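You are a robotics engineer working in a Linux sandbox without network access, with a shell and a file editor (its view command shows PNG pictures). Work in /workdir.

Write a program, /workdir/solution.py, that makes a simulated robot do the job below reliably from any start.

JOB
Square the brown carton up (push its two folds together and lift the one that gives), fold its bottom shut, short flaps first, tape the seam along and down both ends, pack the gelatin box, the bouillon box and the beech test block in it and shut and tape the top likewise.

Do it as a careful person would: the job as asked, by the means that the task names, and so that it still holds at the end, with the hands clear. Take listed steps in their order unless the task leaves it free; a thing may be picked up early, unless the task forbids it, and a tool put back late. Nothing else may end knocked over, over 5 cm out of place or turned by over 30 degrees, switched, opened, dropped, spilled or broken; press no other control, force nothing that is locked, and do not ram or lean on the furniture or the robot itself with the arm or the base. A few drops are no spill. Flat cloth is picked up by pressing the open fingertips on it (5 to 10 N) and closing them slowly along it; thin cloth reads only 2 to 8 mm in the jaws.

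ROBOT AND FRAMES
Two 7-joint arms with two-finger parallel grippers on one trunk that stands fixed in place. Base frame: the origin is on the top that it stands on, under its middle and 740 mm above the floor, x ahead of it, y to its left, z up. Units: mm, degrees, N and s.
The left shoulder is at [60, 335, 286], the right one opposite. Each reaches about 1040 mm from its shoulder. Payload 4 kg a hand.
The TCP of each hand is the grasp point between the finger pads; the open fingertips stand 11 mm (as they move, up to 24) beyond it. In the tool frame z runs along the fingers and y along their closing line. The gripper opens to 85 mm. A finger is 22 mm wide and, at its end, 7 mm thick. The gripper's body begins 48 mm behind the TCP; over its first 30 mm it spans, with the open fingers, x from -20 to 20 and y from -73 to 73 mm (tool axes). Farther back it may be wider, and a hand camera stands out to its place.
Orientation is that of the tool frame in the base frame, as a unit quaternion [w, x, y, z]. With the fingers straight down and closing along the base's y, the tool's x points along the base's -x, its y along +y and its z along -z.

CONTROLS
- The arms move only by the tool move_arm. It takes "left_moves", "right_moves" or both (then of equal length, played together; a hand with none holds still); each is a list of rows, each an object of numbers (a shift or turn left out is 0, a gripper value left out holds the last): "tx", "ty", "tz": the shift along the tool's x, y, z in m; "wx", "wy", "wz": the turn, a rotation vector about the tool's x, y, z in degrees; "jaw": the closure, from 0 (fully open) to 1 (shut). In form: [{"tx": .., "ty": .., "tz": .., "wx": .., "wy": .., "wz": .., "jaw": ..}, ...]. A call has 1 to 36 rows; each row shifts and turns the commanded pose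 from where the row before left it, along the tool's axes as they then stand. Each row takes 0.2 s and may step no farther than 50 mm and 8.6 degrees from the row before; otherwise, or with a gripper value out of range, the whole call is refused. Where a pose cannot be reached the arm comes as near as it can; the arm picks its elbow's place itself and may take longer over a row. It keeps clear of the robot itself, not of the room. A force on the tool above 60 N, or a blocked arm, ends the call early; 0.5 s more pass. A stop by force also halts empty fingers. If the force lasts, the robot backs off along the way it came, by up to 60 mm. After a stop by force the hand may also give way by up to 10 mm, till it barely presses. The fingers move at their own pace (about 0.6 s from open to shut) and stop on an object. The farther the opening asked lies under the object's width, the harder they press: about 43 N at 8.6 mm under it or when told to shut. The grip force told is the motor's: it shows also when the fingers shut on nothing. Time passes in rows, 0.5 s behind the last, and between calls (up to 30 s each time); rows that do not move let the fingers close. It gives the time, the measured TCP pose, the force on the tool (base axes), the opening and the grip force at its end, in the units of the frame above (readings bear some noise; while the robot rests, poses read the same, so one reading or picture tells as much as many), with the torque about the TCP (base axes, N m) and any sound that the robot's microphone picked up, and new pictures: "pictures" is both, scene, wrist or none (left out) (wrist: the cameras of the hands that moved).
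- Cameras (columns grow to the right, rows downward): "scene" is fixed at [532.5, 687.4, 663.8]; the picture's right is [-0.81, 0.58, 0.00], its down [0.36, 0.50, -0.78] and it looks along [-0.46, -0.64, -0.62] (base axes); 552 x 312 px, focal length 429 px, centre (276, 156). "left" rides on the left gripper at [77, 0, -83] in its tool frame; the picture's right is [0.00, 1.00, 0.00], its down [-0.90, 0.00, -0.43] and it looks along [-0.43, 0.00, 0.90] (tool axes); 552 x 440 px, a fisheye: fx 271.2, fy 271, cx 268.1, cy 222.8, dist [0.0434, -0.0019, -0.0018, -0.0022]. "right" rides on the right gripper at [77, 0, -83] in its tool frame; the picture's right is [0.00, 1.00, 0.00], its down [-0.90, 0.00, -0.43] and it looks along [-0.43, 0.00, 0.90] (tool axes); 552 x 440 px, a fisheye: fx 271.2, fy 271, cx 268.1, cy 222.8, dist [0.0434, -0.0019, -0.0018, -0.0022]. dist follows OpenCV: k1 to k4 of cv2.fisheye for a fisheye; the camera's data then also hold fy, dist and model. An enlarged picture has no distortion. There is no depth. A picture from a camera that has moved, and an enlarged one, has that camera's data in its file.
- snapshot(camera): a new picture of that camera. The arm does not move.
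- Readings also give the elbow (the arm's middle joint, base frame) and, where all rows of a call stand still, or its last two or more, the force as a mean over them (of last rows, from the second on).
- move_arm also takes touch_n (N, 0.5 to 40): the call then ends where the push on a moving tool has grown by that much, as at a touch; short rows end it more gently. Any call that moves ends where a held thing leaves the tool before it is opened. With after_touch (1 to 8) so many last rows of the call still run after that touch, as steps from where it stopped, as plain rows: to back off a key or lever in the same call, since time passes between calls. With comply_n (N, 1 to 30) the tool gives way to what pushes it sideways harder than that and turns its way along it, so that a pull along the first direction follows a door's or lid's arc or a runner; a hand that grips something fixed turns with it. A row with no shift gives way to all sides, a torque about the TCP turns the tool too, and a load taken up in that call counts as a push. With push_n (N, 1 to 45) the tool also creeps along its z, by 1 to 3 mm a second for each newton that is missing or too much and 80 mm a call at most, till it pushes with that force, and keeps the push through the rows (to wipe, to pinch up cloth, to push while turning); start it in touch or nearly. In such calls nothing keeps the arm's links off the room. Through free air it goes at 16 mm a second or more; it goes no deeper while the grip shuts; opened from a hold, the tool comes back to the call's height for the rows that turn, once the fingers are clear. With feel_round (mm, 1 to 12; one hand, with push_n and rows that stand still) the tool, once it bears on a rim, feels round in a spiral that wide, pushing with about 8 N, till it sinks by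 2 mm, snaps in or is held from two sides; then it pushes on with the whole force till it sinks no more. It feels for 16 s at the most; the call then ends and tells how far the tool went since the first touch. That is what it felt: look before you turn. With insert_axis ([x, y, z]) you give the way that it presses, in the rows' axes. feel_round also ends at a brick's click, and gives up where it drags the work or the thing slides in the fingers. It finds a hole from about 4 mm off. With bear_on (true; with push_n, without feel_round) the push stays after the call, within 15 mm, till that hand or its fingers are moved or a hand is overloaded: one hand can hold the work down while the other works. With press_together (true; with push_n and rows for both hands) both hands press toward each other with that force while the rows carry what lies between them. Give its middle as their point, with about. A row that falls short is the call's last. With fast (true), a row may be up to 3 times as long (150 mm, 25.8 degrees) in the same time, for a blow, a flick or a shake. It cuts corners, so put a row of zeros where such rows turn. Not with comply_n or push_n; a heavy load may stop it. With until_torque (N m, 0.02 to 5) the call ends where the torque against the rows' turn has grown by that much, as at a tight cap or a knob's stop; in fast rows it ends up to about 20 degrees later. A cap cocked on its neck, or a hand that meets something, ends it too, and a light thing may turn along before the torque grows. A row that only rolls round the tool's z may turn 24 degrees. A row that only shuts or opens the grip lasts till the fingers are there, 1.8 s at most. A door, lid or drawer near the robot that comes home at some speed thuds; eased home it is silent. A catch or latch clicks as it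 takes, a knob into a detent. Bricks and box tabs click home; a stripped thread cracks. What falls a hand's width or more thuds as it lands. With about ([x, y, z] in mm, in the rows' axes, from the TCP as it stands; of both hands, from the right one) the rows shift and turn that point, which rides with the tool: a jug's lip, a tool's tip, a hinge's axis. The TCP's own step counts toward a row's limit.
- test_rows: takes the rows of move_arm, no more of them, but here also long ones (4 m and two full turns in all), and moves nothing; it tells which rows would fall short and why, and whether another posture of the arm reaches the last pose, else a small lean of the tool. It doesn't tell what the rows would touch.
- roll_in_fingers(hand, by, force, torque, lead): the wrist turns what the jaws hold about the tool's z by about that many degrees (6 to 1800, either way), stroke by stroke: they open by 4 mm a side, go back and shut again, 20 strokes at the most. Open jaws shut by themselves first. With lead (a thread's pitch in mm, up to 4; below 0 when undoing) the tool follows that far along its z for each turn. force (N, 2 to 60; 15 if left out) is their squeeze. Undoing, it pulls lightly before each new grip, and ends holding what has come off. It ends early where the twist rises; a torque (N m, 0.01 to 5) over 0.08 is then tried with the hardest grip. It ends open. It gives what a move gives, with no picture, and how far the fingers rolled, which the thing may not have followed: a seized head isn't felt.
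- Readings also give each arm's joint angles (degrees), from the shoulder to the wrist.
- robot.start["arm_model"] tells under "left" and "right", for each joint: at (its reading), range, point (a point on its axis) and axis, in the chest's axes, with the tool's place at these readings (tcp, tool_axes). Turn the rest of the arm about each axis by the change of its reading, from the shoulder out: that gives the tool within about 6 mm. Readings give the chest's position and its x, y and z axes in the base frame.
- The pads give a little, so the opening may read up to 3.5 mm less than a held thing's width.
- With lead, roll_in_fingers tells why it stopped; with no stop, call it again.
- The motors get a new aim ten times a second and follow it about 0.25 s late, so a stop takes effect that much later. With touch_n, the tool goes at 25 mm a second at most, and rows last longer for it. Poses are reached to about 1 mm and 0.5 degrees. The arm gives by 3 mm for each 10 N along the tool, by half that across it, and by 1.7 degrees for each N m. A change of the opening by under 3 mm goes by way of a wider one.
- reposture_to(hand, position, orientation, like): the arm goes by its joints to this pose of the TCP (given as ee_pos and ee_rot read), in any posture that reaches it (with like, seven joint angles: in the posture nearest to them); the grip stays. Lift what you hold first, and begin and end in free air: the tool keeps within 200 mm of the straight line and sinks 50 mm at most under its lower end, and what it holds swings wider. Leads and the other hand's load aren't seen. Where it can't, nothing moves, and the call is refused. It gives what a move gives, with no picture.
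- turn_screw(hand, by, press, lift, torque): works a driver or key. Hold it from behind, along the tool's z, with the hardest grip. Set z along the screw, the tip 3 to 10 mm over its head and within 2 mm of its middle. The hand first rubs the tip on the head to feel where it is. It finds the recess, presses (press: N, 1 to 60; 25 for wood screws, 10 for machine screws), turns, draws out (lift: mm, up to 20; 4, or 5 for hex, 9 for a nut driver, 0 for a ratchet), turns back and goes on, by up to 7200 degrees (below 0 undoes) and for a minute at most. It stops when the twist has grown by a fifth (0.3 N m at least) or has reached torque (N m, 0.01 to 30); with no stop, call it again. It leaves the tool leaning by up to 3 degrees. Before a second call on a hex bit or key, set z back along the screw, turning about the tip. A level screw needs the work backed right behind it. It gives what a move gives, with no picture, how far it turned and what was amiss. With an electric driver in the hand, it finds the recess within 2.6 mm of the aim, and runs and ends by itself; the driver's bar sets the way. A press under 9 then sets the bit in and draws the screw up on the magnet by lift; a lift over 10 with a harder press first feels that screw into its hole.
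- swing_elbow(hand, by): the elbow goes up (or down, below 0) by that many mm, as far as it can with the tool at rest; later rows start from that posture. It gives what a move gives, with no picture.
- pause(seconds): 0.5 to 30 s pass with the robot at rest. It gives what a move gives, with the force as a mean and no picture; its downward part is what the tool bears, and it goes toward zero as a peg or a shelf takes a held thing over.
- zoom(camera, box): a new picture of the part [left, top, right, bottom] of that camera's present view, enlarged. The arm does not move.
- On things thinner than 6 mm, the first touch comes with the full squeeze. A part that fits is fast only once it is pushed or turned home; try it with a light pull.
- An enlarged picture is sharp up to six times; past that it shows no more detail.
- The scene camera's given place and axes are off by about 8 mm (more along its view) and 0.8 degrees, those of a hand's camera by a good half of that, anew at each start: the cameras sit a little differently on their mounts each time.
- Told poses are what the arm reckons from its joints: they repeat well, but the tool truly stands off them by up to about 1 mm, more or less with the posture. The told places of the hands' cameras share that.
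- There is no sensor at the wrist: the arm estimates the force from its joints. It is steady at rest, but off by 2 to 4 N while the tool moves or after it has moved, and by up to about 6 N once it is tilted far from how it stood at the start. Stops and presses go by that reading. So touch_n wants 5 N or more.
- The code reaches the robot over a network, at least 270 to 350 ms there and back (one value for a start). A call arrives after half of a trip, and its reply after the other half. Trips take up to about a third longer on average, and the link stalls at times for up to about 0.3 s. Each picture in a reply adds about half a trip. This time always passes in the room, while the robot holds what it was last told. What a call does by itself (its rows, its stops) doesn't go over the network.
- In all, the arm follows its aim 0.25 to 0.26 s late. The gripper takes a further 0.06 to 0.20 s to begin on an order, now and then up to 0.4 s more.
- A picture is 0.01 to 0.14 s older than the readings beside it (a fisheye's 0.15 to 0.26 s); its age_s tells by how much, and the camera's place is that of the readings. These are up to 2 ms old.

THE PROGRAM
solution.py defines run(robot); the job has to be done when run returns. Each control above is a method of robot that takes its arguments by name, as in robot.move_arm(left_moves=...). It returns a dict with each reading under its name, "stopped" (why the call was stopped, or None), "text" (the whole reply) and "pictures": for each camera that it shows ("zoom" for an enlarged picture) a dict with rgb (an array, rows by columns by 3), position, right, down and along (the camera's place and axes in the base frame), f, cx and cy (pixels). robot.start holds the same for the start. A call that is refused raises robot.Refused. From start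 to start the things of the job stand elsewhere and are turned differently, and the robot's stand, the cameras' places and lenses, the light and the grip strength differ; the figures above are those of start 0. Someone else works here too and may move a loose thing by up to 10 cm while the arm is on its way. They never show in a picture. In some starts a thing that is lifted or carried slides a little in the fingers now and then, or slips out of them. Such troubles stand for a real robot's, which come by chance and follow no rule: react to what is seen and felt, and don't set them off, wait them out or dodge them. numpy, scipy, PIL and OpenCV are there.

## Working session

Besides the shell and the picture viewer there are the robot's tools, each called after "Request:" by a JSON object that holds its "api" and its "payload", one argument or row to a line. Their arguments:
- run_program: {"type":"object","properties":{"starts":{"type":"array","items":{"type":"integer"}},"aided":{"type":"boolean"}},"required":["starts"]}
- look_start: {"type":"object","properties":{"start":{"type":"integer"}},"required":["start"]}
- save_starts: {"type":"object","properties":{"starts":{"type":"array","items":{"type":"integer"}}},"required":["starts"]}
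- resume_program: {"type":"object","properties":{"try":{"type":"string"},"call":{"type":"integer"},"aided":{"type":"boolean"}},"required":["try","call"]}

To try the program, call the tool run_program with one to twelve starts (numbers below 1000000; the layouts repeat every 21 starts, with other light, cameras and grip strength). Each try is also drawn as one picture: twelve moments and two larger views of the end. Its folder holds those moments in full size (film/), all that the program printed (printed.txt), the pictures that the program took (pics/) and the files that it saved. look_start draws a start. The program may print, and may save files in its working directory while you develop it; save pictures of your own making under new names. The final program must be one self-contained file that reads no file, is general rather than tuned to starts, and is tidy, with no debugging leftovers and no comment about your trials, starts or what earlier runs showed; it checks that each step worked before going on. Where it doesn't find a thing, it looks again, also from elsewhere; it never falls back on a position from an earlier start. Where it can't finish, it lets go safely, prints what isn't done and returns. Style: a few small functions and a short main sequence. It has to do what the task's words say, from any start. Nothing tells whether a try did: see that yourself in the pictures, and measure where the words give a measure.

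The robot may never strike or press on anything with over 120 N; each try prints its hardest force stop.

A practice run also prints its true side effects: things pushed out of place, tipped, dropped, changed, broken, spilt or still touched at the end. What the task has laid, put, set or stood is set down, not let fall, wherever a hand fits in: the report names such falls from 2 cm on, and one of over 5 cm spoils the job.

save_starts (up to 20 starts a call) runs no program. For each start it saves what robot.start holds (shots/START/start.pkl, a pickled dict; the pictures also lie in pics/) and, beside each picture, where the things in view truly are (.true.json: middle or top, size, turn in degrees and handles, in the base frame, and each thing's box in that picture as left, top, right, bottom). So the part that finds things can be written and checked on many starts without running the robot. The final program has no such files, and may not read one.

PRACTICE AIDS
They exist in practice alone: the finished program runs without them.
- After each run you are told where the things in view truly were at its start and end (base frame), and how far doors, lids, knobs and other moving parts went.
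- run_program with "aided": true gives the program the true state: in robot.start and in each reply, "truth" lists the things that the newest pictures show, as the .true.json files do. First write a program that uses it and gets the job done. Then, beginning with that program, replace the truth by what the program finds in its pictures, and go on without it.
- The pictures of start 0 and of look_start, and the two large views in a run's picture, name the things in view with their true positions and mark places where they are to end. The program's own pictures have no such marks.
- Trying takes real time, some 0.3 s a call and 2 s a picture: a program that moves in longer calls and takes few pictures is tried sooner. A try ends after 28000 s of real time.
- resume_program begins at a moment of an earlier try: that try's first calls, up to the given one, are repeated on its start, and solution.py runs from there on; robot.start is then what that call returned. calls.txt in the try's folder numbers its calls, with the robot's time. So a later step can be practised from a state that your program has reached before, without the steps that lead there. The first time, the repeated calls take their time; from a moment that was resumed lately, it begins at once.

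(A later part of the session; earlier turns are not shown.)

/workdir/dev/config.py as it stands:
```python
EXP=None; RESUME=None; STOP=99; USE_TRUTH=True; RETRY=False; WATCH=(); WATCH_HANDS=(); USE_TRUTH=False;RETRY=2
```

```bash
cd /workdir; sed -n 420,510p src/f_job.py; cat src/z_dev.py
```

```text
    def press(self, x, z, tilt, normal):
        """Rolls to a place, and corrects the carton's place by where the roller bears on it."""
        for _ in range(5):
            self.arms.move({self.h: self.tool(x, z, tilt, -self.PUSH * normal)}, step=5, angle=3)
            miss = normal @ ((inv(self.seam()) @ self.arms.at(self.h) @ inv(self.hold))[:3, 3] - [x, 0, z])
            self.offset += miss * normal
            if abs(miss) < 1.5 + 2 * abs(normal[0]):
                return
        raise Failed("the roller does not bear on the carton")

    def start(self):
        """Up the first end and along the first half of the seam."""
        arms, h, top = self.arms, self.h, Gun.ROLLER_RADIUS
        arms.move({h: self.outline()[:2]}, step=15)
        arms.heard = ""
        for z in (self.DOWN, -8):
            self.press(-self.END, z, -22, -X)
        arms.move({h: [self.tool(-113, 6, -22), self.tool(-110, top - 1, -22)]}, step=3)
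        for x in (-100, -55, -5):
            self.press(x, top, -22, Z)
        if "rip" not in arms.heard or "snap" in arms.heard:
            arms.shift([h], 80 * Z, step=10)
            raise Failed("the tape did not take on the carton")

    def finish(self):
        """Along the second half of the seam and down the other end, where tipping the gun back cuts the tape."""
        arms, h, top = self.arms, self.h, Gun.ROLLER_RADIUS
        for x, tilt in ((30, -18), (70, -2), (105, 15)):
            self.press(x, top, tilt, Z)
        corner = [self.tool(self.END - top + 15 * sin(a), 14 * cos(a), 15) for a in (0, 30, 60, 90)]
        arms.move({h: corner + [self.tool(self.END + 2, -8, 15)]}, step=4)
        for z in (-10, self.DOWN):
            self.press(self.END, z, 15, X)
        for tilt in range(8, -17, -6):
            if "snap" not in arms.heard:
                blade = max(0, 13.8 * cos(tilt) - 24 * sin(tilt) - top)
                arms.move({h: self.tool(self.END + blade, self.DOWN, tilt, -self.PUSH * X)}, angle=3)
        arms.shift([h], 45 * self.carton.pose[:3, 0], step=8)
        arms.shift([h], 100 * Z)


def holding(carton, x, y, height, aside=1):
    """A hand whose fingertips press on the long flaps: square across the seam, or leant aside for the tape gun."""
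    R = leaning(heading(-43 * aside), 24 + 15 * aside)
    return carton.pose @ touching(np.array([x, y, carton.rim + 2.5 + height]), R, -Z)


def seam_is_taped(carton, pictures):
    """Whether the seam looks more amber than the flaps beside it, nearly all along."""
    lines = carried(carton.pose, np.array([[[x, y, carton.rim + 3] for x in range(-95, 96, 5)] for y in (0, -55, 55)]))
    amber = np.array([p.sample(p.tint, lines) @ [1, -1] for p in pictures])
    return np.mean((amber[:, 0] - amber[:, 1:].max(1)).max(0) > 0.15) > 0.7


def tape_seam(scene):
    """One hand holds the long flaps shut while the other draws the tape over them and down both ends."""
    arms, carton, gun = scene.arms, scene.carton, scene.gun
    h, holder = scene.gun_hand, OTHER[scene.gun_hand]
    arms.rest(*HANDS)
    grips = [pose([x, 0, 31], leaning(X, -lean)) for lean, x in ((45, 28), (45, 8), (52, -10), (58, -24), (68, -24), (25, 28))]
    grip = first((grip for grip in grips if arms.can(h, from_above(gun.pose @ grip))
                  and arms.can(h, Taping(scene, grip).outline())), "the tape gun")
    pick_up(scene, gun, h, grip, 22)
    taping, ahead, beside = Taping(scene, grip), (62, 0, -16), (15, -55, -5)
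    postures = arms.best_postures({h: taping.outline(), holder: [holding(carton, *hold) for hold in 4 * [ahead] + 5 * [beside]]})
    holds = [(62, 0, 100, 0), (62, 0, 46, 0), (62, 0, 44), ahead]
    arms.move(scene.approach(carton, lambda: {holder: [holding(carton, *hold) for hold in holds]}, postures), step=6, angle=5)
    if not 2 < arms.give(holder)[2] < 13:
        raise Failed("the long flaps do not lie shut under the fingers")
    shut = copy(carton)
    shut.form = np.array([carton.form[0], 90, 90])
    found = scene.fit(shut, [scene.picture(holder)], [carton.pose]) if not scene.robot.dry else None
    if found: scene.robot.say('SHUT', found[0][:2, 3], bearing(found[0][:3, 0]), found[1], 'had', carton.pose[:2, 3], bearing(carton.pose[:3, 0]), scene.quality)
    if found: tr = true_state(scene.robot, carton, scene.robot.n); tr and scene.robot.say('   true', tr[0][:2, 3], bearing(tr[0][:3, 0]), tr[1])
    arms.reach({h: taping.outline()}, postures)
    taping.start()
    arms.shift([holder], 40 * Z, step=6)
    arms.move({holder: [holding(carton, 50, -58, 35), holding(carton, 15, -55, 12)]}, step=15, opening=17)
    arms.move({holder: holding(carton, *beside)}, step=4)
    taping.finish()
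    arms.move({holder: holding(carton, 15, -60, 60)}, step=10)
    arms.rest(holder)
    put_down(scene, h, gun.pose)
    carton.form[2] = 90
    if not seam_is_taped(carton, scene.look_at_carton()):
        carton.form[2] = 45
        raise Failed("no tape lies along the seam")


# ---- development wrapper (never part of the final file)
import pickle, time, glob, traceback, sys
np.set_printoptions(precision=1, suppress=True, linewidth=190)
exec(open('/workdir/dev/config.py').read())
class Spy:
    def __init__(s, robot):
        s.r, s.start, s.n, s.truth, s.fresh, s.Refused = robot, robot.start, 0, {}, set(), robot.Refused
        s.dry = robot.__class__.__name__ == 'Dry'
        s.log = open('/tmp/log.txt' if s.dry else 'log.txt', 'w', buffering=1)
    def say(s, *a): print(*a, file=s.log)
    def move_arm(s, **kw):
        s.n += 1; r = s.r.move_arm(**kw)
        extra = [l[:90] for l in r['text'].split('\n') if l and not l.startswith(('left_', 'right_', 'chest', 'clock', 'pictures')) and 'joints allow' not in l]
        s.say(f"  #{s.n} t={r['clock']:.0f}", *[f"{h[0]}{np.array(r[h+'_ee_pos'])} F{np.round(r[h+'_ft_force']).astype(int)} w={r[h+'_grip_width']}/{r[h+'_finger_force']:.0f}" for h in HANDS if h + '_moves' in kw], *extra)
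        if not s.dry and WATCH and any(f.name in WATCH for f in traceback.extract_stack()):
            cam = s.r.start['pictures'].get('scene') or s.__dict__.setdefault('cam', None) or s.r.snapshot(camera='scene')['pictures']['scene']; s.cam = cam
            d = s.focus() - cam['position']; u, v = (cam['f'] * (d @ cam[k]) / (d @ cam['along']) + cam[c] for k, c in (('right', 'cx'), ('down', 'cy')))
            u, v = np.clip(u, 50, 500), np.clip(v, 36, 275); s.r.zoom(camera='scene', box=[int(u - 48), int(v - 34), int(u + 48), int(v + 34)])
            for h in WATCH_HANDS: s.r.snapshot(camera=h)
        return r
    def reposture_to(s, **kw):
        try: r = s.r.reposture_to(**kw)
        except s.Refused as e: s.say('  REFUSED', kw['hand'], np.round(kw['position']), np.round(kw['like']), e); raise
        s.n += 1; h = kw['hand']; q = np.array(r[h + '_joint angles'])
        s.say(f"  #{s.n} t={r['clock']:.0f} hop {h[0]}{np.round(r[h+'_ee_pos']).astype(int)} q={q.round().astype(int)} off={np.abs(q-kw['like']).max():.0f}", r['stopped'] or '')
        return r
    def snapshot(s, camera):
        s.n += 1; r = s.r.snapshot(camera=camera)
        for t in r.get('truth') or []: s.truth[t['name'].replace('brown carton', 'c').strip()] = dict(t, n=s.n)
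        return r
def true_state(spy, thing, since):
    t = {k: v for k, v in spy.truth.items() if v['n'] >= since}
    if isinstance(thing, Item) and thing.name in t:
        v = t[thing.name]; yaw = v['yaw'] + 90 * (thing.size[0] < thing.size[1])
        if thing.pose is not None: yaw += 180 * (heading(yaw) @ thing.pose[:3, 0] < 0)
        return lying_at(*v['centre'][:2], yaw), thing.form
    if isinstance(thing, Gun) and 'red tape gun' in t:
        v = t['red tape gun']; return lying_at(*v['centre'][:2], v['yaw']) @ pose([-89.2, -18.4, 0]), thing.form
    if isinstance(thing, Carton) and 'c' in t:
        A = spy.truth; v = t['c']; c = np.array(v['centre'], float)
        walls = sorted([(A[k]['n'], 180 - A[k]['now'] if 'back' in k else A[k]['now']) for k in A if k.endswith('wall')])
        a = walls[-1][1] if walls else thing.form[0]
        if thing.stance == 'lying': return lying_at(*c[:2], v['yaw']) @ pose(75 * cos(a) * X), np.array([a, 0, 0])
        end = 'top' if thing.stance == 'upright' else 'bottom'; sg = 1 if end == 'top' else -1
        flaps = [np.mean([A[k]['now'] for k in (f'c {w} {end} flap' for w in ws) if k in t] or [thing.form[i + 1]]) for i, ws in enumerate((('left', 'right'), ('front', 'back')))]
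        T = lying_at(*c[:2], v['yaw']); sg = np.sign((inv(T) @ thing.pose)[1, 3])
        T = T @ pose([75 * cos(a), sg * (75 * sin(a) + 2), 0])
        return T @ lying_at(0, 0, 180 * (T[:3, 0] @ thing.pose[:3, 0] < 0)), np.array([a if sg > 0 else 180 - a, *flaps])
class DevScene(Scene):
    def picture(s, h):
        if s.robot.dry: return None
        shot = s.robot.snapshot(camera=h)['pictures'][h]; balls = np.vstack([TRUNK, *map(s.arms.balls, HANDS)])
        p = Picture(shot, balls).correct(*s.calibration[h]); p.n = s.robot.n
        pickle.dump((h, {k: v for k, v in shot.items()}, balls), open(f'shot{p.n:03d}.pkl', 'wb'))
        return p
    def recognise(s, thing, pictures):
        if s.robot.dry: return True
        before = thing.pose, thing.form.copy(); t0 = time.process_time()
        ok = Scene.recognise(s, thing, pictures); seen = thing.pose, thing.form
        if before[0] is not None: thing.pose, thing.form = before
        true = true_state(s.robot, thing, min(p.n for p in pictures)); thing.pose, thing.form = seen
        msg = f"see {thing.name} {[p.n for p in pictures]} ok={ok} q={np.round(s.quality,2).tolist()} {time.process_time()-t0:.1f}s"
        if ok: msg += f" at {thing.pose[:2,3]} {bearing(thing.pose[:3,0]):.1f} {thing.form}"
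        if true and ok: D = inv(true[0]) @ thing.pose; msg += f" ERR {D[:2,3]} {bearing(D[:3,0]):.1f} true form {true[1]}"
        s.robot.say(msg)
        s.cases.append(dict(name=thing.name, stance=getattr(thing, 'stance', None), before=before, true=true, shots=[p.n for p in pictures], step=s.step))
        if USE_TRUTH and true: thing.pose, thing.form = true; return True
        if USE_TRUTH and before[0] is not None: thing.pose, thing.form = before; return True
        return ok
_print = print
def print(*a, **k):
    if a and str(a[0]).startswith('Trying again'): SPY[0].say('MISHAP', a[0][14:], *[f.name for f in traceback.extract_tb(sys.exc_info()[2])][1:])
    _print(*a, **k)
SPY = [None]
def zoom_at(robot, camera, point, half):
    r = robot.snapshot(camera=camera); cam = r['pictures'][camera]; d = point - cam['position']
    x, y, z = (d @ cam[k] for k in ('right', 'down', 'along')); rho = np.hypot(x, y)
    k = cam['f'] / z if camera == 'scene' else cam['f'] * np.arctan2(rho, z) * (1 + 0.04 * np.arctan2(rho, z) ** 2) / rho
    u, v = np.clip(k * x + cam['cx'], half, 551 - half), np.clip(k * y + cam['cy'], half, cam['rgb'].shape[0] - 1 - half)
    robot.zoom(camera=camera, box=[int(u - half), int(v - half * 0.8), int(u + half), int(v + half * 0.8)])
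    return {t['name']: t for t in r.get('truth') or []}
def state_of(scene):
    a = scene.arms
    return dict(n=scene.robot.n, reply={k: v for k, v in a.reply.items() if k not in ('pictures', 'truth')}, aim=a.aim, furniture=a.furniture, truth=scene.robot.truth,
                things=[(t.pose, t.form, getattr(t, 'stance', None), t in a.things) for t in [scene.carton, scene.gun, *scene.items]],
                start={k: v for k, v in scene.robot.start.items() if k not in ('pictures', 'truth')},
                scene={k: getattr(scene, k) for k in ('calibration', 'bench', 'open_bench', 'site', 'gun_hand')})
def restore(spy, st):
    spy.start, spy.n, spy.truth = st['start'], st['n'], st['truth']; scene = DevScene(spy); a = scene.arms
    a.reply, a.aim, a.furniture = st['reply'], dict(st['aim']), st['furniture']; scene.__dict__.update(st['scene'])
    for t, (T, form, stance, there) in zip(list(a.things), st['things']):
        t.pose, t.form = T, form
        if stance: t.stance = stance
        if not there: a.things.remove(t)
    scene.flat_place = lying_at(215, 0, 90) if scene.gun_hand == 'left' else lying_at(238, 0, -90)
    return scene
def run(robot, resume=None, stop=None):
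    resume, stop = resume or RESUME, stop or STOP
    spy = SPY[0] = Spy(robot); k0 = 0; t0 = time.time()
    if resume:
        k0 = resume[1]; scene = restore(spy, pickle.load(open(glob.glob(f'/workdir/runs/{resume[0]}')[0] + f'/state{k0:02d}.pkl', 'rb')))
    else: scene = DevScene(spy)
    scene.cases = []; spy.focus = lambda: next(((scene.arms.at(h) @ inv(g) @ (Gun.ROLLER if t is scene.gun else np.eye(4)))[:3, 3] for h, (t, g) in scene.arms.held.items()), scene.carton.box()[0][:3, 3])
    if EXP:
        scene.arms.reply = robot.start; scene.arms.aim = {h: scene.arms.at(h) for h in HANDS}; scene.step = k0
        g = dict(globals(), scene=scene, spy=spy, robot=robot, arms=scene.arms, carton=scene.carton)
        try: exec(open(f'/workdir/dev/{EXP}.py').read(), g)
        except Exception: spy.say(traceback.format_exc(limit=-4)); print('EXP FAILED')
        return
    for k, (name, step) in enumerate([*steps(scene), ('end', None)]):
        if k < k0: continue
        if not spy.dry: pickle.dump(state_of(scene), open(f'state{k:02d}.pkl', 'wb'))
        if k >= stop or not step: break
        scene.step = k; spy.say(f"STEP {k} {name}: call {spy.n} clock {scene.arms.reply['clock']:.0f} real {time.time()-t0:.0f}")
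        try: attempt(scene, step, 1 if spy.dry else RETRY or 1)
        except Exception as e:
            spy.say(traceback.format_exc(limit=-4)); print('FAILED', k, name, repr(e)[:200]); break
        finally:
            if not spy.dry: pickle.dump(scene.cases, open('cases.pkl', 'wb'))
    print('reached', k, 'call', spy.n, 'clock', round(scene.arms.reply['clock']), 'real', round(time.time() - t0))
```

```bash
cd /workdir; cat src/a_geometry.py src/b_motion.py
```

```text
"""Squares up a flat carton, tapes its bottom, packs three things in it and tapes its top.

Lengths are in mm, angles in degrees, forces in N. A pose is a 4 x 4 matrix in the base frame.
"""
import itertools
import re
from contextlib import suppress
from copy import copy
from functools import partial

import cv2
import numpy as np
from scipy.optimize import least_squares
from scipy.spatial.transform import Rotation

X, Y, Z = np.eye(3)
inv, norm = np.linalg.inv, np.linalg.norm
HANDS = ("left", "right")
OTHER = {"left": "right", "right": "left"}
SIDE = {"left": 1, "right": -1}


class Failed(Exception):
    """A step did not work."""


# ---------------------------------------------------------------- geometry

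def sin(angle):
    return np.sin(np.radians(angle))


def cos(angle):
    return np.cos(np.radians(angle))


def unit(v):
    return np.asarray(v, float) / norm(v, axis=-1, keepdims=True)


def heading(angle):
    return X * cos(angle) + Y * sin(angle)


def bearing(v):
    return np.degrees(np.arctan2(v[1], v[0]))


def turn(axis, angle):
    return Rotation.from_rotvec(unit(axis) * angle, degrees=True).as_matrix()


def turn_of(R):
    return Rotation.from_matrix(R).as_rotvec(degrees=True)


def pose(p, R=np.eye(3)):
    T = np.eye(4)
    T[:3, :3], T[:3, 3] = R, p
    return T


def axes(z, x):
    """The rotation with this z axis whose x axis is nearest to x."""
    y = unit(np.cross(z, x))
    return np.column_stack([np.cross(y, unit(z)), y, unit(z)])


def leaning(out, lean):
    """A hand that points down and has its wrist and its camera leant toward out."""
    return axes(-Z * cos(lean) - out * sin(lean), out)


def shifted(T, by):
    return pose(by) @ T


def carried(T, points):
    """Points, or balls (points with a radius), taken from the frame T to the frame that T is in."""
    moved = points[..., :3] @ T[..., :3, :3].swapaxes(-1, -2) + T[..., None, :3, 3]
    rest = np.broadcast_to(points[..., 3:], moved.shape[:-1] + (points.shape[-1] - 3,))
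    return np.concatenate([moved, rest], -1)


def apart(A, B):
    """Distance and angle between two poses."""
    return norm(A[:3, 3] - B[:3, 3]), norm(turn_of(A[:3, :3].T @ B[:3, :3]))


def near(A, B, distance, angle):
    return np.less(apart(A, B), (distance, angle)).all()


def between(A, B, share):
    R = Rotation.from_rotvec(turn_of(A[:3, :3].T @ B[:3, :3]) * share, degrees=True).as_matrix()
    return pose(A[:3, 3] + (B[:3, 3] - A[:3, 3]) * share, A[:3, :3] @ R)


def subdivided(paths, step, angle):
    """Equally long paths, cut alike into pieces no longer than step and angle."""
    out = [[path[0]] for path in paths]
    for i in range(1, len(paths[0])):
        longest = np.max([apart(path[i - 1], path[i]) for path in paths], 0) / (step, angle)
        n = max(1, int(np.ceil(longest.max() - 1e-6)))
        for path, fine in zip(paths, out):
            fine += [between(path[i - 1], path[i], (k + 1) / n) for k in range(n)]
    return out


def ball_gap(A, B):
    """The least gap between two sets of balls."""
    a, b = A[..., :3], B[..., :3]
    squares = (a * a).sum(-1)[..., None] + (b * b).sum(-1)[..., None, :] - 2 * a @ b.swapaxes(-1, -2)
    return ((np.sqrt(np.abs(squares)) - B[..., None, :, 3]).min(-1) - A[..., 3]).min(-1)


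def box_gap(balls, T, half):
    """The least gap between a set of balls and a box."""
    d = np.abs((balls[..., :3] - T[:3, 3]) @ T[:3, :3]) - half
    return (norm(np.maximum(d, 0), axis=-1) + np.minimum(d.max(-1), 0) - balls[..., 3]).min(-1)


# ---------------------------------------------------------------- arms

TRUNK = np.array([[0, 0, 15, 55], [40, 0, 72, 34], [0, 0, 72, 34], [-50, 0, 72, 38]]
                 + [[(80 - z) / 8, 0, z, 24 if z < 850 else 90] for z in range(110, 1100, 40)]
                 + [[60, y, z, 50] for y in (330, -330) for z in range(25, 250, 50)], float)
FINGERTIPS = np.array([[x, y, 23.7] for x in (11, -11) for y in (5, -5)])


def hand_balls(opening):
    """Balls that cover a hand, in its tool frame."""
    y, s = opening / 2 + 6, opening / 85
    half = np.array([[0, y, 12 - 13 * s, 11], [0, y + 8, -18 - 13 * s, 17],
                     [0, 42 + 12 * s, -62 - 5 * s, 20], [57, 26, -152, 24]])
    body = [[0, 0, -72, 25], [0, 0, -120, 42], [-40, 0, -100, 22], [80, 0, -100, 20],
            [0, 0, -170, 40], [0, 0, -215, 40], [0, 0, -260, 48]]
    return np.vstack([half, half * [1, -1, 1, 1], body])


def touching(point, R, direction):
    """The tool pose at which the fingertips, coming along direction, just touch point."""
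    corners = FINGERTIPS @ R.T
    reach = corners @ direction
    return pose(point - corners[reach > reach.max() - 0.01].mean(0), R)


class Chain:
    """Kinematics of one arm, for many postures at once."""

    def __init__(self, model, chest):
        self.zero = np.array(model["at"])
        self.low, self.high = np.array(model["range"], float).T
        self.points, self.axes = np.array(model["point"]) + chest, unit(model["axis"])
        tool_axes = np.array(model["tool_axes"])
        self.tool = pose(model["tcp"] + chest, axes(tool_axes[2], tool_axes[0]))
        self.cross = np.array([np.cross(np.eye(3), axis) for axis in self.axes])

    def forward(self, q):
        """Tool poses, joint points and joint axes."""
        angle = (q - self.zero).T[..., None, None]
        cross, points = self.cross[:, None], self.points[:, None, :, None]
        M = np.tile(np.eye(4), (7, len(q), 1, 1))
        M[..., :3, :3] += sin(angle) * cross + (1 - cos(angle)) * (cross @ cross)
        M[..., :3, 3:] = points - M[..., :3, :3] @ points
        M = np.array(list(itertools.accumulate(M, np.matmul)))
        points = (M[..., :3, :3] @ points + M[..., :3, 3:])[..., 0]
        directions = (M[..., :3, :3] @ self.axes[:, None, :, None])[..., 0]
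        return M[-1] @ self.tool, points.swapaxes(0, 1), directions.swapaxes(0, 1)

    def solve(self, T, q, rounds):
        """The postures that q settle into for the pose T, and which of them reach it."""
        for _ in range(rounds):
            F, points, directions = self.forward(q)
            twist = np.radians(turn_of(T[:3, :3] @ F[:, :3, :3].swapaxes(1, 2)))
            error = np.hstack([T[:3, 3] - F[:, :3, 3], 200 * twist])
            size = norm(error, axis=1)
            if size.max() < 0.3:
                break
            J = np.concatenate([np.cross(directions, F[:, None, :3, 3] - points), 200 * directions], 2)
            error *= 120 / np.maximum(size, 120)[:, None]
            change = J @ np.linalg.solve(J.swapaxes(1, 2) @ J + 100 * np.eye(6), error[..., None])
            q = np.clip(q + np.degrees(change[..., 0]), self.low, self.high)
        return q, size < 1

    def follow(self, path, q):
        """The runs of postures (run, step, joint) that follow the whole path from near q."""
        runs = np.zeros((len(q), 0, 7))
        for i, T in enumerate(path):
            q, good = self.solve(T, q, 6 if i else 40)
            q, runs = q[good], np.concatenate([runs, q[:, None]], 1)[good]
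            if not len(q):
                break
        return runs

    def balls(self, q, hand):
        """Balls that cover the upper arm (7), the forearm (5) and the hand."""
        T, points, _ = self.forward(q)
        centres = np.concatenate([np.linspace(points[:, 1], points[:, 3], 7, axis=1),
                                  np.linspace(points[:, 3], points[:, 5], 6, axis=1)[:, 1:]], 1)
        radii = np.tile([62, 55, 50, 48, 48, 55, 62, 55, 45, 42, 42, 52], (len(q), 1))
        return np.concatenate([np.dstack([centres, radii]), carried(T, hand)], 1)


def merit(ease, room):
    return ease + 10 * np.sqrt(np.clip(room, 0, 80)) + 10 * np.minimum(room, 0)


def route(start, goal, free, low, high, chance):
    """A chain of postures with free straight ways between them, by two random trees. It is empty if they never meet."""
    def grow(tree, target):
        branch = min(tree, key=lambda b: norm(b[-1] - target))
        for q in np.linspace(branch[-1], target, int(np.abs(target - branch[-1]).max() / 20) + 2)[1:]:
            if not free(branch[-1], q):
                break
            branch = branch + [q]
            tree.append(branch)
        return branch

    trees = [[start]], [[goal]]
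    for k in range(1500):
        target = start + (goal - start) * chance.rand() + chance.randn(7) * (10 + k / 5)
        one = grow(trees[k % 2], np.clip(target, low, high))
        two = grow(trees[1 - k % 2], one[-1])
        if np.allclose(one[-1], two[-1]):
            return two + one[::-1] if k % 2 else one + two[::-1]
    return []


def way_up(chain, q, free):
    """Postures that lift the hand straight up out of the things on the bench, as far as that is free."""
    T = chain.forward(q[None])[0][0]
    yield q
    for height in np.arange(40, 340 - T[2, 3], 40):
        (higher,), (reached,) = chain.solve(shifted(T, height * Z), q[None], 10)
        if not reached or not free(q, higher):
            return
        yield (q := higher)


def shortened(way, free):
    if len(way) < 3:
        return way
    farthest = next(i for i in range(len(way) - 1, 0, -1) if i == 1 or free(way[0], way[i]))
    return [way[0], *shortened(way[farthest:], free)]


class Arms:
    """Moves the two arms and keeps them clear of the robot, the room and the things."""

    def __init__(self, robot):
        self.robot, self.reply = robot, robot.start
        chest = np.array(robot.start["chest position"])
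        self.chain = {h: Chain(robot.start["arm_model"][h], chest) for h in HANDS}
        self.aim = {h: self.at(h) for h in HANDS}
        self.held, self.heard = {}, ""
        self.furniture, self.things = [], []
        self.chance = np.random.RandomState(0)

    def at(self, h):
        w, *xyz = self.reply[h + "_ee_rot"]
        return pose(self.reply[h + "_ee_pos"], Rotation.from_quat([*xyz, w]).as_matrix())

    def joints(self, h):
        return np.clip(self.reply[h + "_joint angles"], self.chain[h].low, self.chain[h].high)

    def opening(self, h):
        return self.reply[h + "_grip_width"]

    def give(self, h):
        """How far the hand is pushed off its aim."""
        return self.at(h)[:3, 3] - self.aim[h][:3, 3]

    def move(self, paths, step=40, angle=8, opening=None, **options):
        """Takes the hands along their paths together. Returns False if a touch ended the move."""
        hands = list(paths)
        rest = subdivided([[self.aim[h], *np.reshape(paths[h], (-1, 4, 4))] for h in hands], step, angle)
        while len(rest[0]) > 1:
            rest = subdivided([[self.aim[h]] + path[1:] for h, path in zip(hands, rest)], 45, 8.3)
            rows = {h + "_moves": [self.row(A, B, opening) for A, B in zip(path, path[1:37])]
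                    for h, path in zip(hands, rest)}
            self.reply = self.robot.move_arm(**rows, **options)
            self.heard += " ".join(re.findall("heard:(.*)", self.reply["text"]))
            why = self.reply["stopped"] or ("out of reach" if "out of reach" in self.reply["text"] else "")
            row = re.search(r"in row (\d+)", why)
            done = int(row[1]) - 1 if row else min(36, len(rest[0]) - 1) - bool(why)
            rest = [path[done:] for path in rest]
            for h, path in zip(hands, rest):
                self.aim[h] = self.at(h) if why else path[0]
                if "as was asked" in why:
                    way, got = (T[:3, 3] - path[0][:3, 3] for T in (path[1], self.at(h)))
                    self.aim[h] = between(path[0], path[1], got @ way / (way @ way + 1e-9))
                self.check_hold(h)
            if "as was asked" in why:
                return False
            if why and "left the tool" not in why:
                raise Failed(f"a move ended early ({why})")
        return True

    @staticmethod
    def row(A, B, opening):
        D = inv(A) @ B
        row = dict(zip(("tx", "ty", "tz", "wx", "wy", "wz"), np.r_[D[:3, 3] / 1000, turn_of(D[:3, :3])].tolist()))
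        return row if opening is None else {**row, "jaw": float(1 - opening / 85)}

    def shift(self, hands, by, **options):
        return self.move({h: shifted(self.aim[h], by) for h in hands}, **options)

    def set_opening(self, hands, opening):
        if any(abs(self.opening(h) - opening) > 2 for h in hands):
            self.shift(hands, 0 * Z, opening=opening)

    def close_gently(self, h, width):
        """Closes on a thing in short steps, so that the fingers neither strike nor crush it."""
        for opening in width + 3.6 - 3.2 * np.arange(4):
            self.move({h: [self.aim[h]] * 4}, opening=opening)

    def grips(self, h):
        return self.opening(h) > 12 and self.reply[h + "_finger_force"] > 2.5

    def check_hold(self, h):
        if h in self.held and not self.grips(h):
            raise Failed(f"the {self.held.pop(h)[0].name} left the fingers")

    def body(self, h, opening=None):
        """Balls that cover a hand and what it holds."""
        balls = hand_balls(self.opening(h) if opening is None else opening)
        if h in self.held:
            thing, grip = self.held[h]
            balls = np.vstack([balls, carried(inv(grip), thing.balls())])
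        return balls

    def balls(self, h):
        return self.chain[h].balls(self.joints(h)[None], self.body(h))[0]

    def standing(self):
        """The things that are known to stand on the bench."""
        lifted = [thing for thing, _ in self.held.values()]
        return [thing for thing in self.things if thing not in lifted and thing.pose is not None]

    def room(self, balls):
        return min(ball_gap(balls, TRUNK), *(box_gap(balls, *box) for box in self.furniture))

    def clearance(self, h, q, at_work=False, in_step=False):
        """The room round each posture. A hand at work may touch things; an arm in step is judged elsewhere."""
        balls = self.chain[h].balls(q, self.body(h))
        robot = TRUNK if in_step else np.vstack([TRUNK, self.balls(OTHER[h])])
        shy = balls[:, :12] if at_work else balls
        gaps = [(shy[..., 2] - shy[..., 3]).min(1), ball_gap(balls[:, 3:], robot),
                ball_gap(balls[:, 11:], balls[:, :4]), ball_gap(balls[:, 12:24], balls[:, 4:9])]
        gaps += [box_gap(balls[:, 1:], *box) for box in self.furniture]
        return np.min(gaps + [box_gap(shy[:, 1:], *thing.box()) for thing in self.standing()], 0)

    def swing(self, h, A, B):
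        """Poses that lead from A to B round the front of the shoulder."""
        def turned(T, angle):
            return pose(shoulder, turn(Z, angle)) @ shifted(T, -shoulder)

        shoulder = self.chain[h].points[1]
        angle = bearing(B[:3, 3] - shoulder) - bearing(A[:3, 3] - shoulder)
        return [turned(between(A, turned(B, -angle), share), angle * share) for share in np.linspace(0, 1, 9)]

    def lead_in(self, h, T):
        """The present posture and, if the arm can swing from it to T, the postures on that way."""
        now = self.joints(h)
        return [now, *self.chain[h].follow(self.swing(h, self.aim[h], T), now[None]).reshape(-1, 7)]

    def ways(self, h, path, in_step, count):
        """The better ways of following the path, each as its ease, its room, its first posture and its balls."""
        chain, now, chance = self.chain[h], self.lead_in(h, path[0])[-1], np.random.RandomState(0)
        seeds = np.vstack([now, now + chance.randn(15, 7) * 25, chance.uniform(chain.low, chain.high, (count, 7)) * 0.8])
        runs = chain.follow(path, seeds)
        if not len(runs):
            return []
        play, bend = np.minimum(runs - chain.low, chain.high - runs).min(1), np.abs(runs[..., [1, 5]]).min((1, 2))
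        ease = (8 * np.sqrt(np.minimum(play, 30)).sum(1) + np.minimum(bend, 20)
                - (0.6 if h in self.held else 0.12) * np.abs(runs[:, 0] - now).max(1))
        some = runs[:, np.linspace(0, len(path) - 1, min(len(path), 13)).astype(int)]
        room = self.clearance(h, some.reshape(-1, 7), True, in_step).reshape(len(runs), -1).min(1)
        return [(ease[i], room[i], runs[i, 0], chain.balls(some[i], self.body(h))) for i in np.argsort(-merit(ease, room))[:25]]

    def postures(self, paths, least_room=-10, count=300):
        """The best postures from which one arm, or both in step, can follow these paths, or None."""
        choices, fine = [], subdivided(list(paths.values()), 40, 10)
        for ways in itertools.product(*(self.ways(h, path, len(paths) == 2, count) for h, path in zip(paths, fine))):
            ease, rooms, starts, balls = zip(*ways)
            room = min([*rooms, *(ball_gap(arm[:, :12], other).min() for arm, other in itertools.permutations(balls, 2))])
            if room > least_room:
                choices.append((merit(sum(ease), room), dict(zip(paths, starts))))
        return max(choices, key=lambda choice: choice[0])[1] if choices else None

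    def can(self, h, path, least_room=8):
        stretch = norm(np.array(path)[:, :3] @ [0, 0, -310, 1] - self.chain[h].points[1], axis=1)
        hand = carried(np.array(path), self.body(h)).reshape(-1, 4)
        return (250 < stretch.min() and stretch.max() < 725 and self.room(hand) > least_room
                and self.postures({h: path}, least_room, 60) is not None)

    def best_postures(self, paths):
        goals = self.postures(paths)
        if goals is None:
            raise Failed(f"out of reach for the {' and the '.join(paths)} arm")
        return goals

    def reach(self, paths, like=None):
        """Takes the hands through free air to the starts of their paths, in the best postures or like those given."""
        like = like or self.best_postures(paths)
        goals = {h: self.chain[h].solve(path[0], like[h][None], 40)[0][0] for h, path in paths.items()}
        order = sorted(paths, key=lambda h: -ball_gap(self.chain[h].balls(goals[h][None], self.body(h))[0], self.balls(OTHER[h])))
        if len(order) == 2 and self.clearance(order[0], goals[order[0]][None], True) < 0:
            self.rest(order[1])
        for h in order:
            self.travel(h, paths[h][0], goals[h])

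    def travel(self, h, T, goal):
        """Goes to the pose T in the posture goal, by a wider way if the robot refuses one."""
        for margin in (25, 45, 65):
            way = self.free_way(h, T, goal, margin)
            if all(self.glide(h, a, b, T if np.allclose(b, goal) else None) for a, b in zip(way, way[1:])):
                return
        raise Failed(f"the {h} arm finds no way")

    def free_way(self, h, T, goal, margin):
        """Postures from the present one to the goal, with free straight ways between them."""
        chain, ends = self.chain[h], np.array([self.joints(h), goal])
        end_room = self.clearance(h, ends)

        def free(a, b, margin=margin):
            q = np.linspace(a, b, int(np.abs(a - b).max() / 3) + 2)
            wanted = (end_room - 2 + 0.5 * np.abs(q[:, None] - ends).max(2)).min(1)
            return (self.clearance(h, q) > np.minimum(wanted, margin)).all()

        def length(way):
            q = np.vstack([np.linspace(a, b, 8) for a, b in zip(way, way[1:])])
            return norm(np.diff(chain.forward(q)[0][:, :3, 3], axis=0), axis=1).sum()

        way = shortened([*self.lead_in(h, T), goal], free)
        if all(free(a, b, margin - 19 * (h in self.held)) for a, b in zip(way, way[1:])):
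            return way
        limits = chain.low + [3, 3, 3, 20, 3, 3, 3], chain.high - 3
        out, back = (list(way_up(chain, q, free)) for q in ends)
        routes = (route(out[-1], back[-1], free, *limits, self.chance) for _ in range(8 if h in self.held else 3))
        routes = [shortened(out + way + back[::-1], free) for way in itertools.takewhile(len, routes)]
        if not routes:
            raise Failed(f"the {h} arm finds no free way")
        return min(routes, key=length)

    def glide(self, h, a, b, T=None):
        """Goes from one posture to another in hops that the robot accepts. Returns False if there are none."""
        poses = self.chain[h].forward(np.linspace(a, b, 9))[0]
        p = poses[:, :3, 3]
        direct = p[:, 2].min() > p[[0, -1], 2].min() - 30 and norm(p - np.linspace(p[0], p[-1], 9), axis=1).max() < 150
        if direct and self.hop(h, poses[-1] if T is None else T, b):
            return True
        return np.abs(a - b).max() > 8 and self.glide(h, a, (a + b) / 2) and self.glide(h, (a + b) / 2, b, T)

    def rest(self, *hands):
        """Takes those of the hands that are empty out of the way and opens them."""
        hands = [h for h in hands if h not in self.held]
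        for h in hands:
            T = pose([350, 420 * SIDE[h], 380], leaning(heading(45 * SIDE[h]), 0))
            if not near(T, self.aim[h], 5, 5):
                self.reach({h: [T]})
        self.set_opening(hands, 85)

    def hop(self, h, T, q):
        """Goes to a pose and a posture by the joints. Returns False if the robot refuses."""
        *xyz, w = Rotation.from_matrix(T[:3, :3]).as_quat().tolist()
        try:
            self.reply = self.robot.reposture_to(hand=h, position=T[:3, 3].tolist(), orientation=[w, *xyz], like=q.tolist())
        except self.robot.Refused:
            return False
        self.aim[h] = self.at(h) if self.reply["stopped"] else T
        self.check_hold(h)
        if self.reply["stopped"]:
            raise Failed(f"a move ended early ({self.reply['stopped']})")
        return True
```

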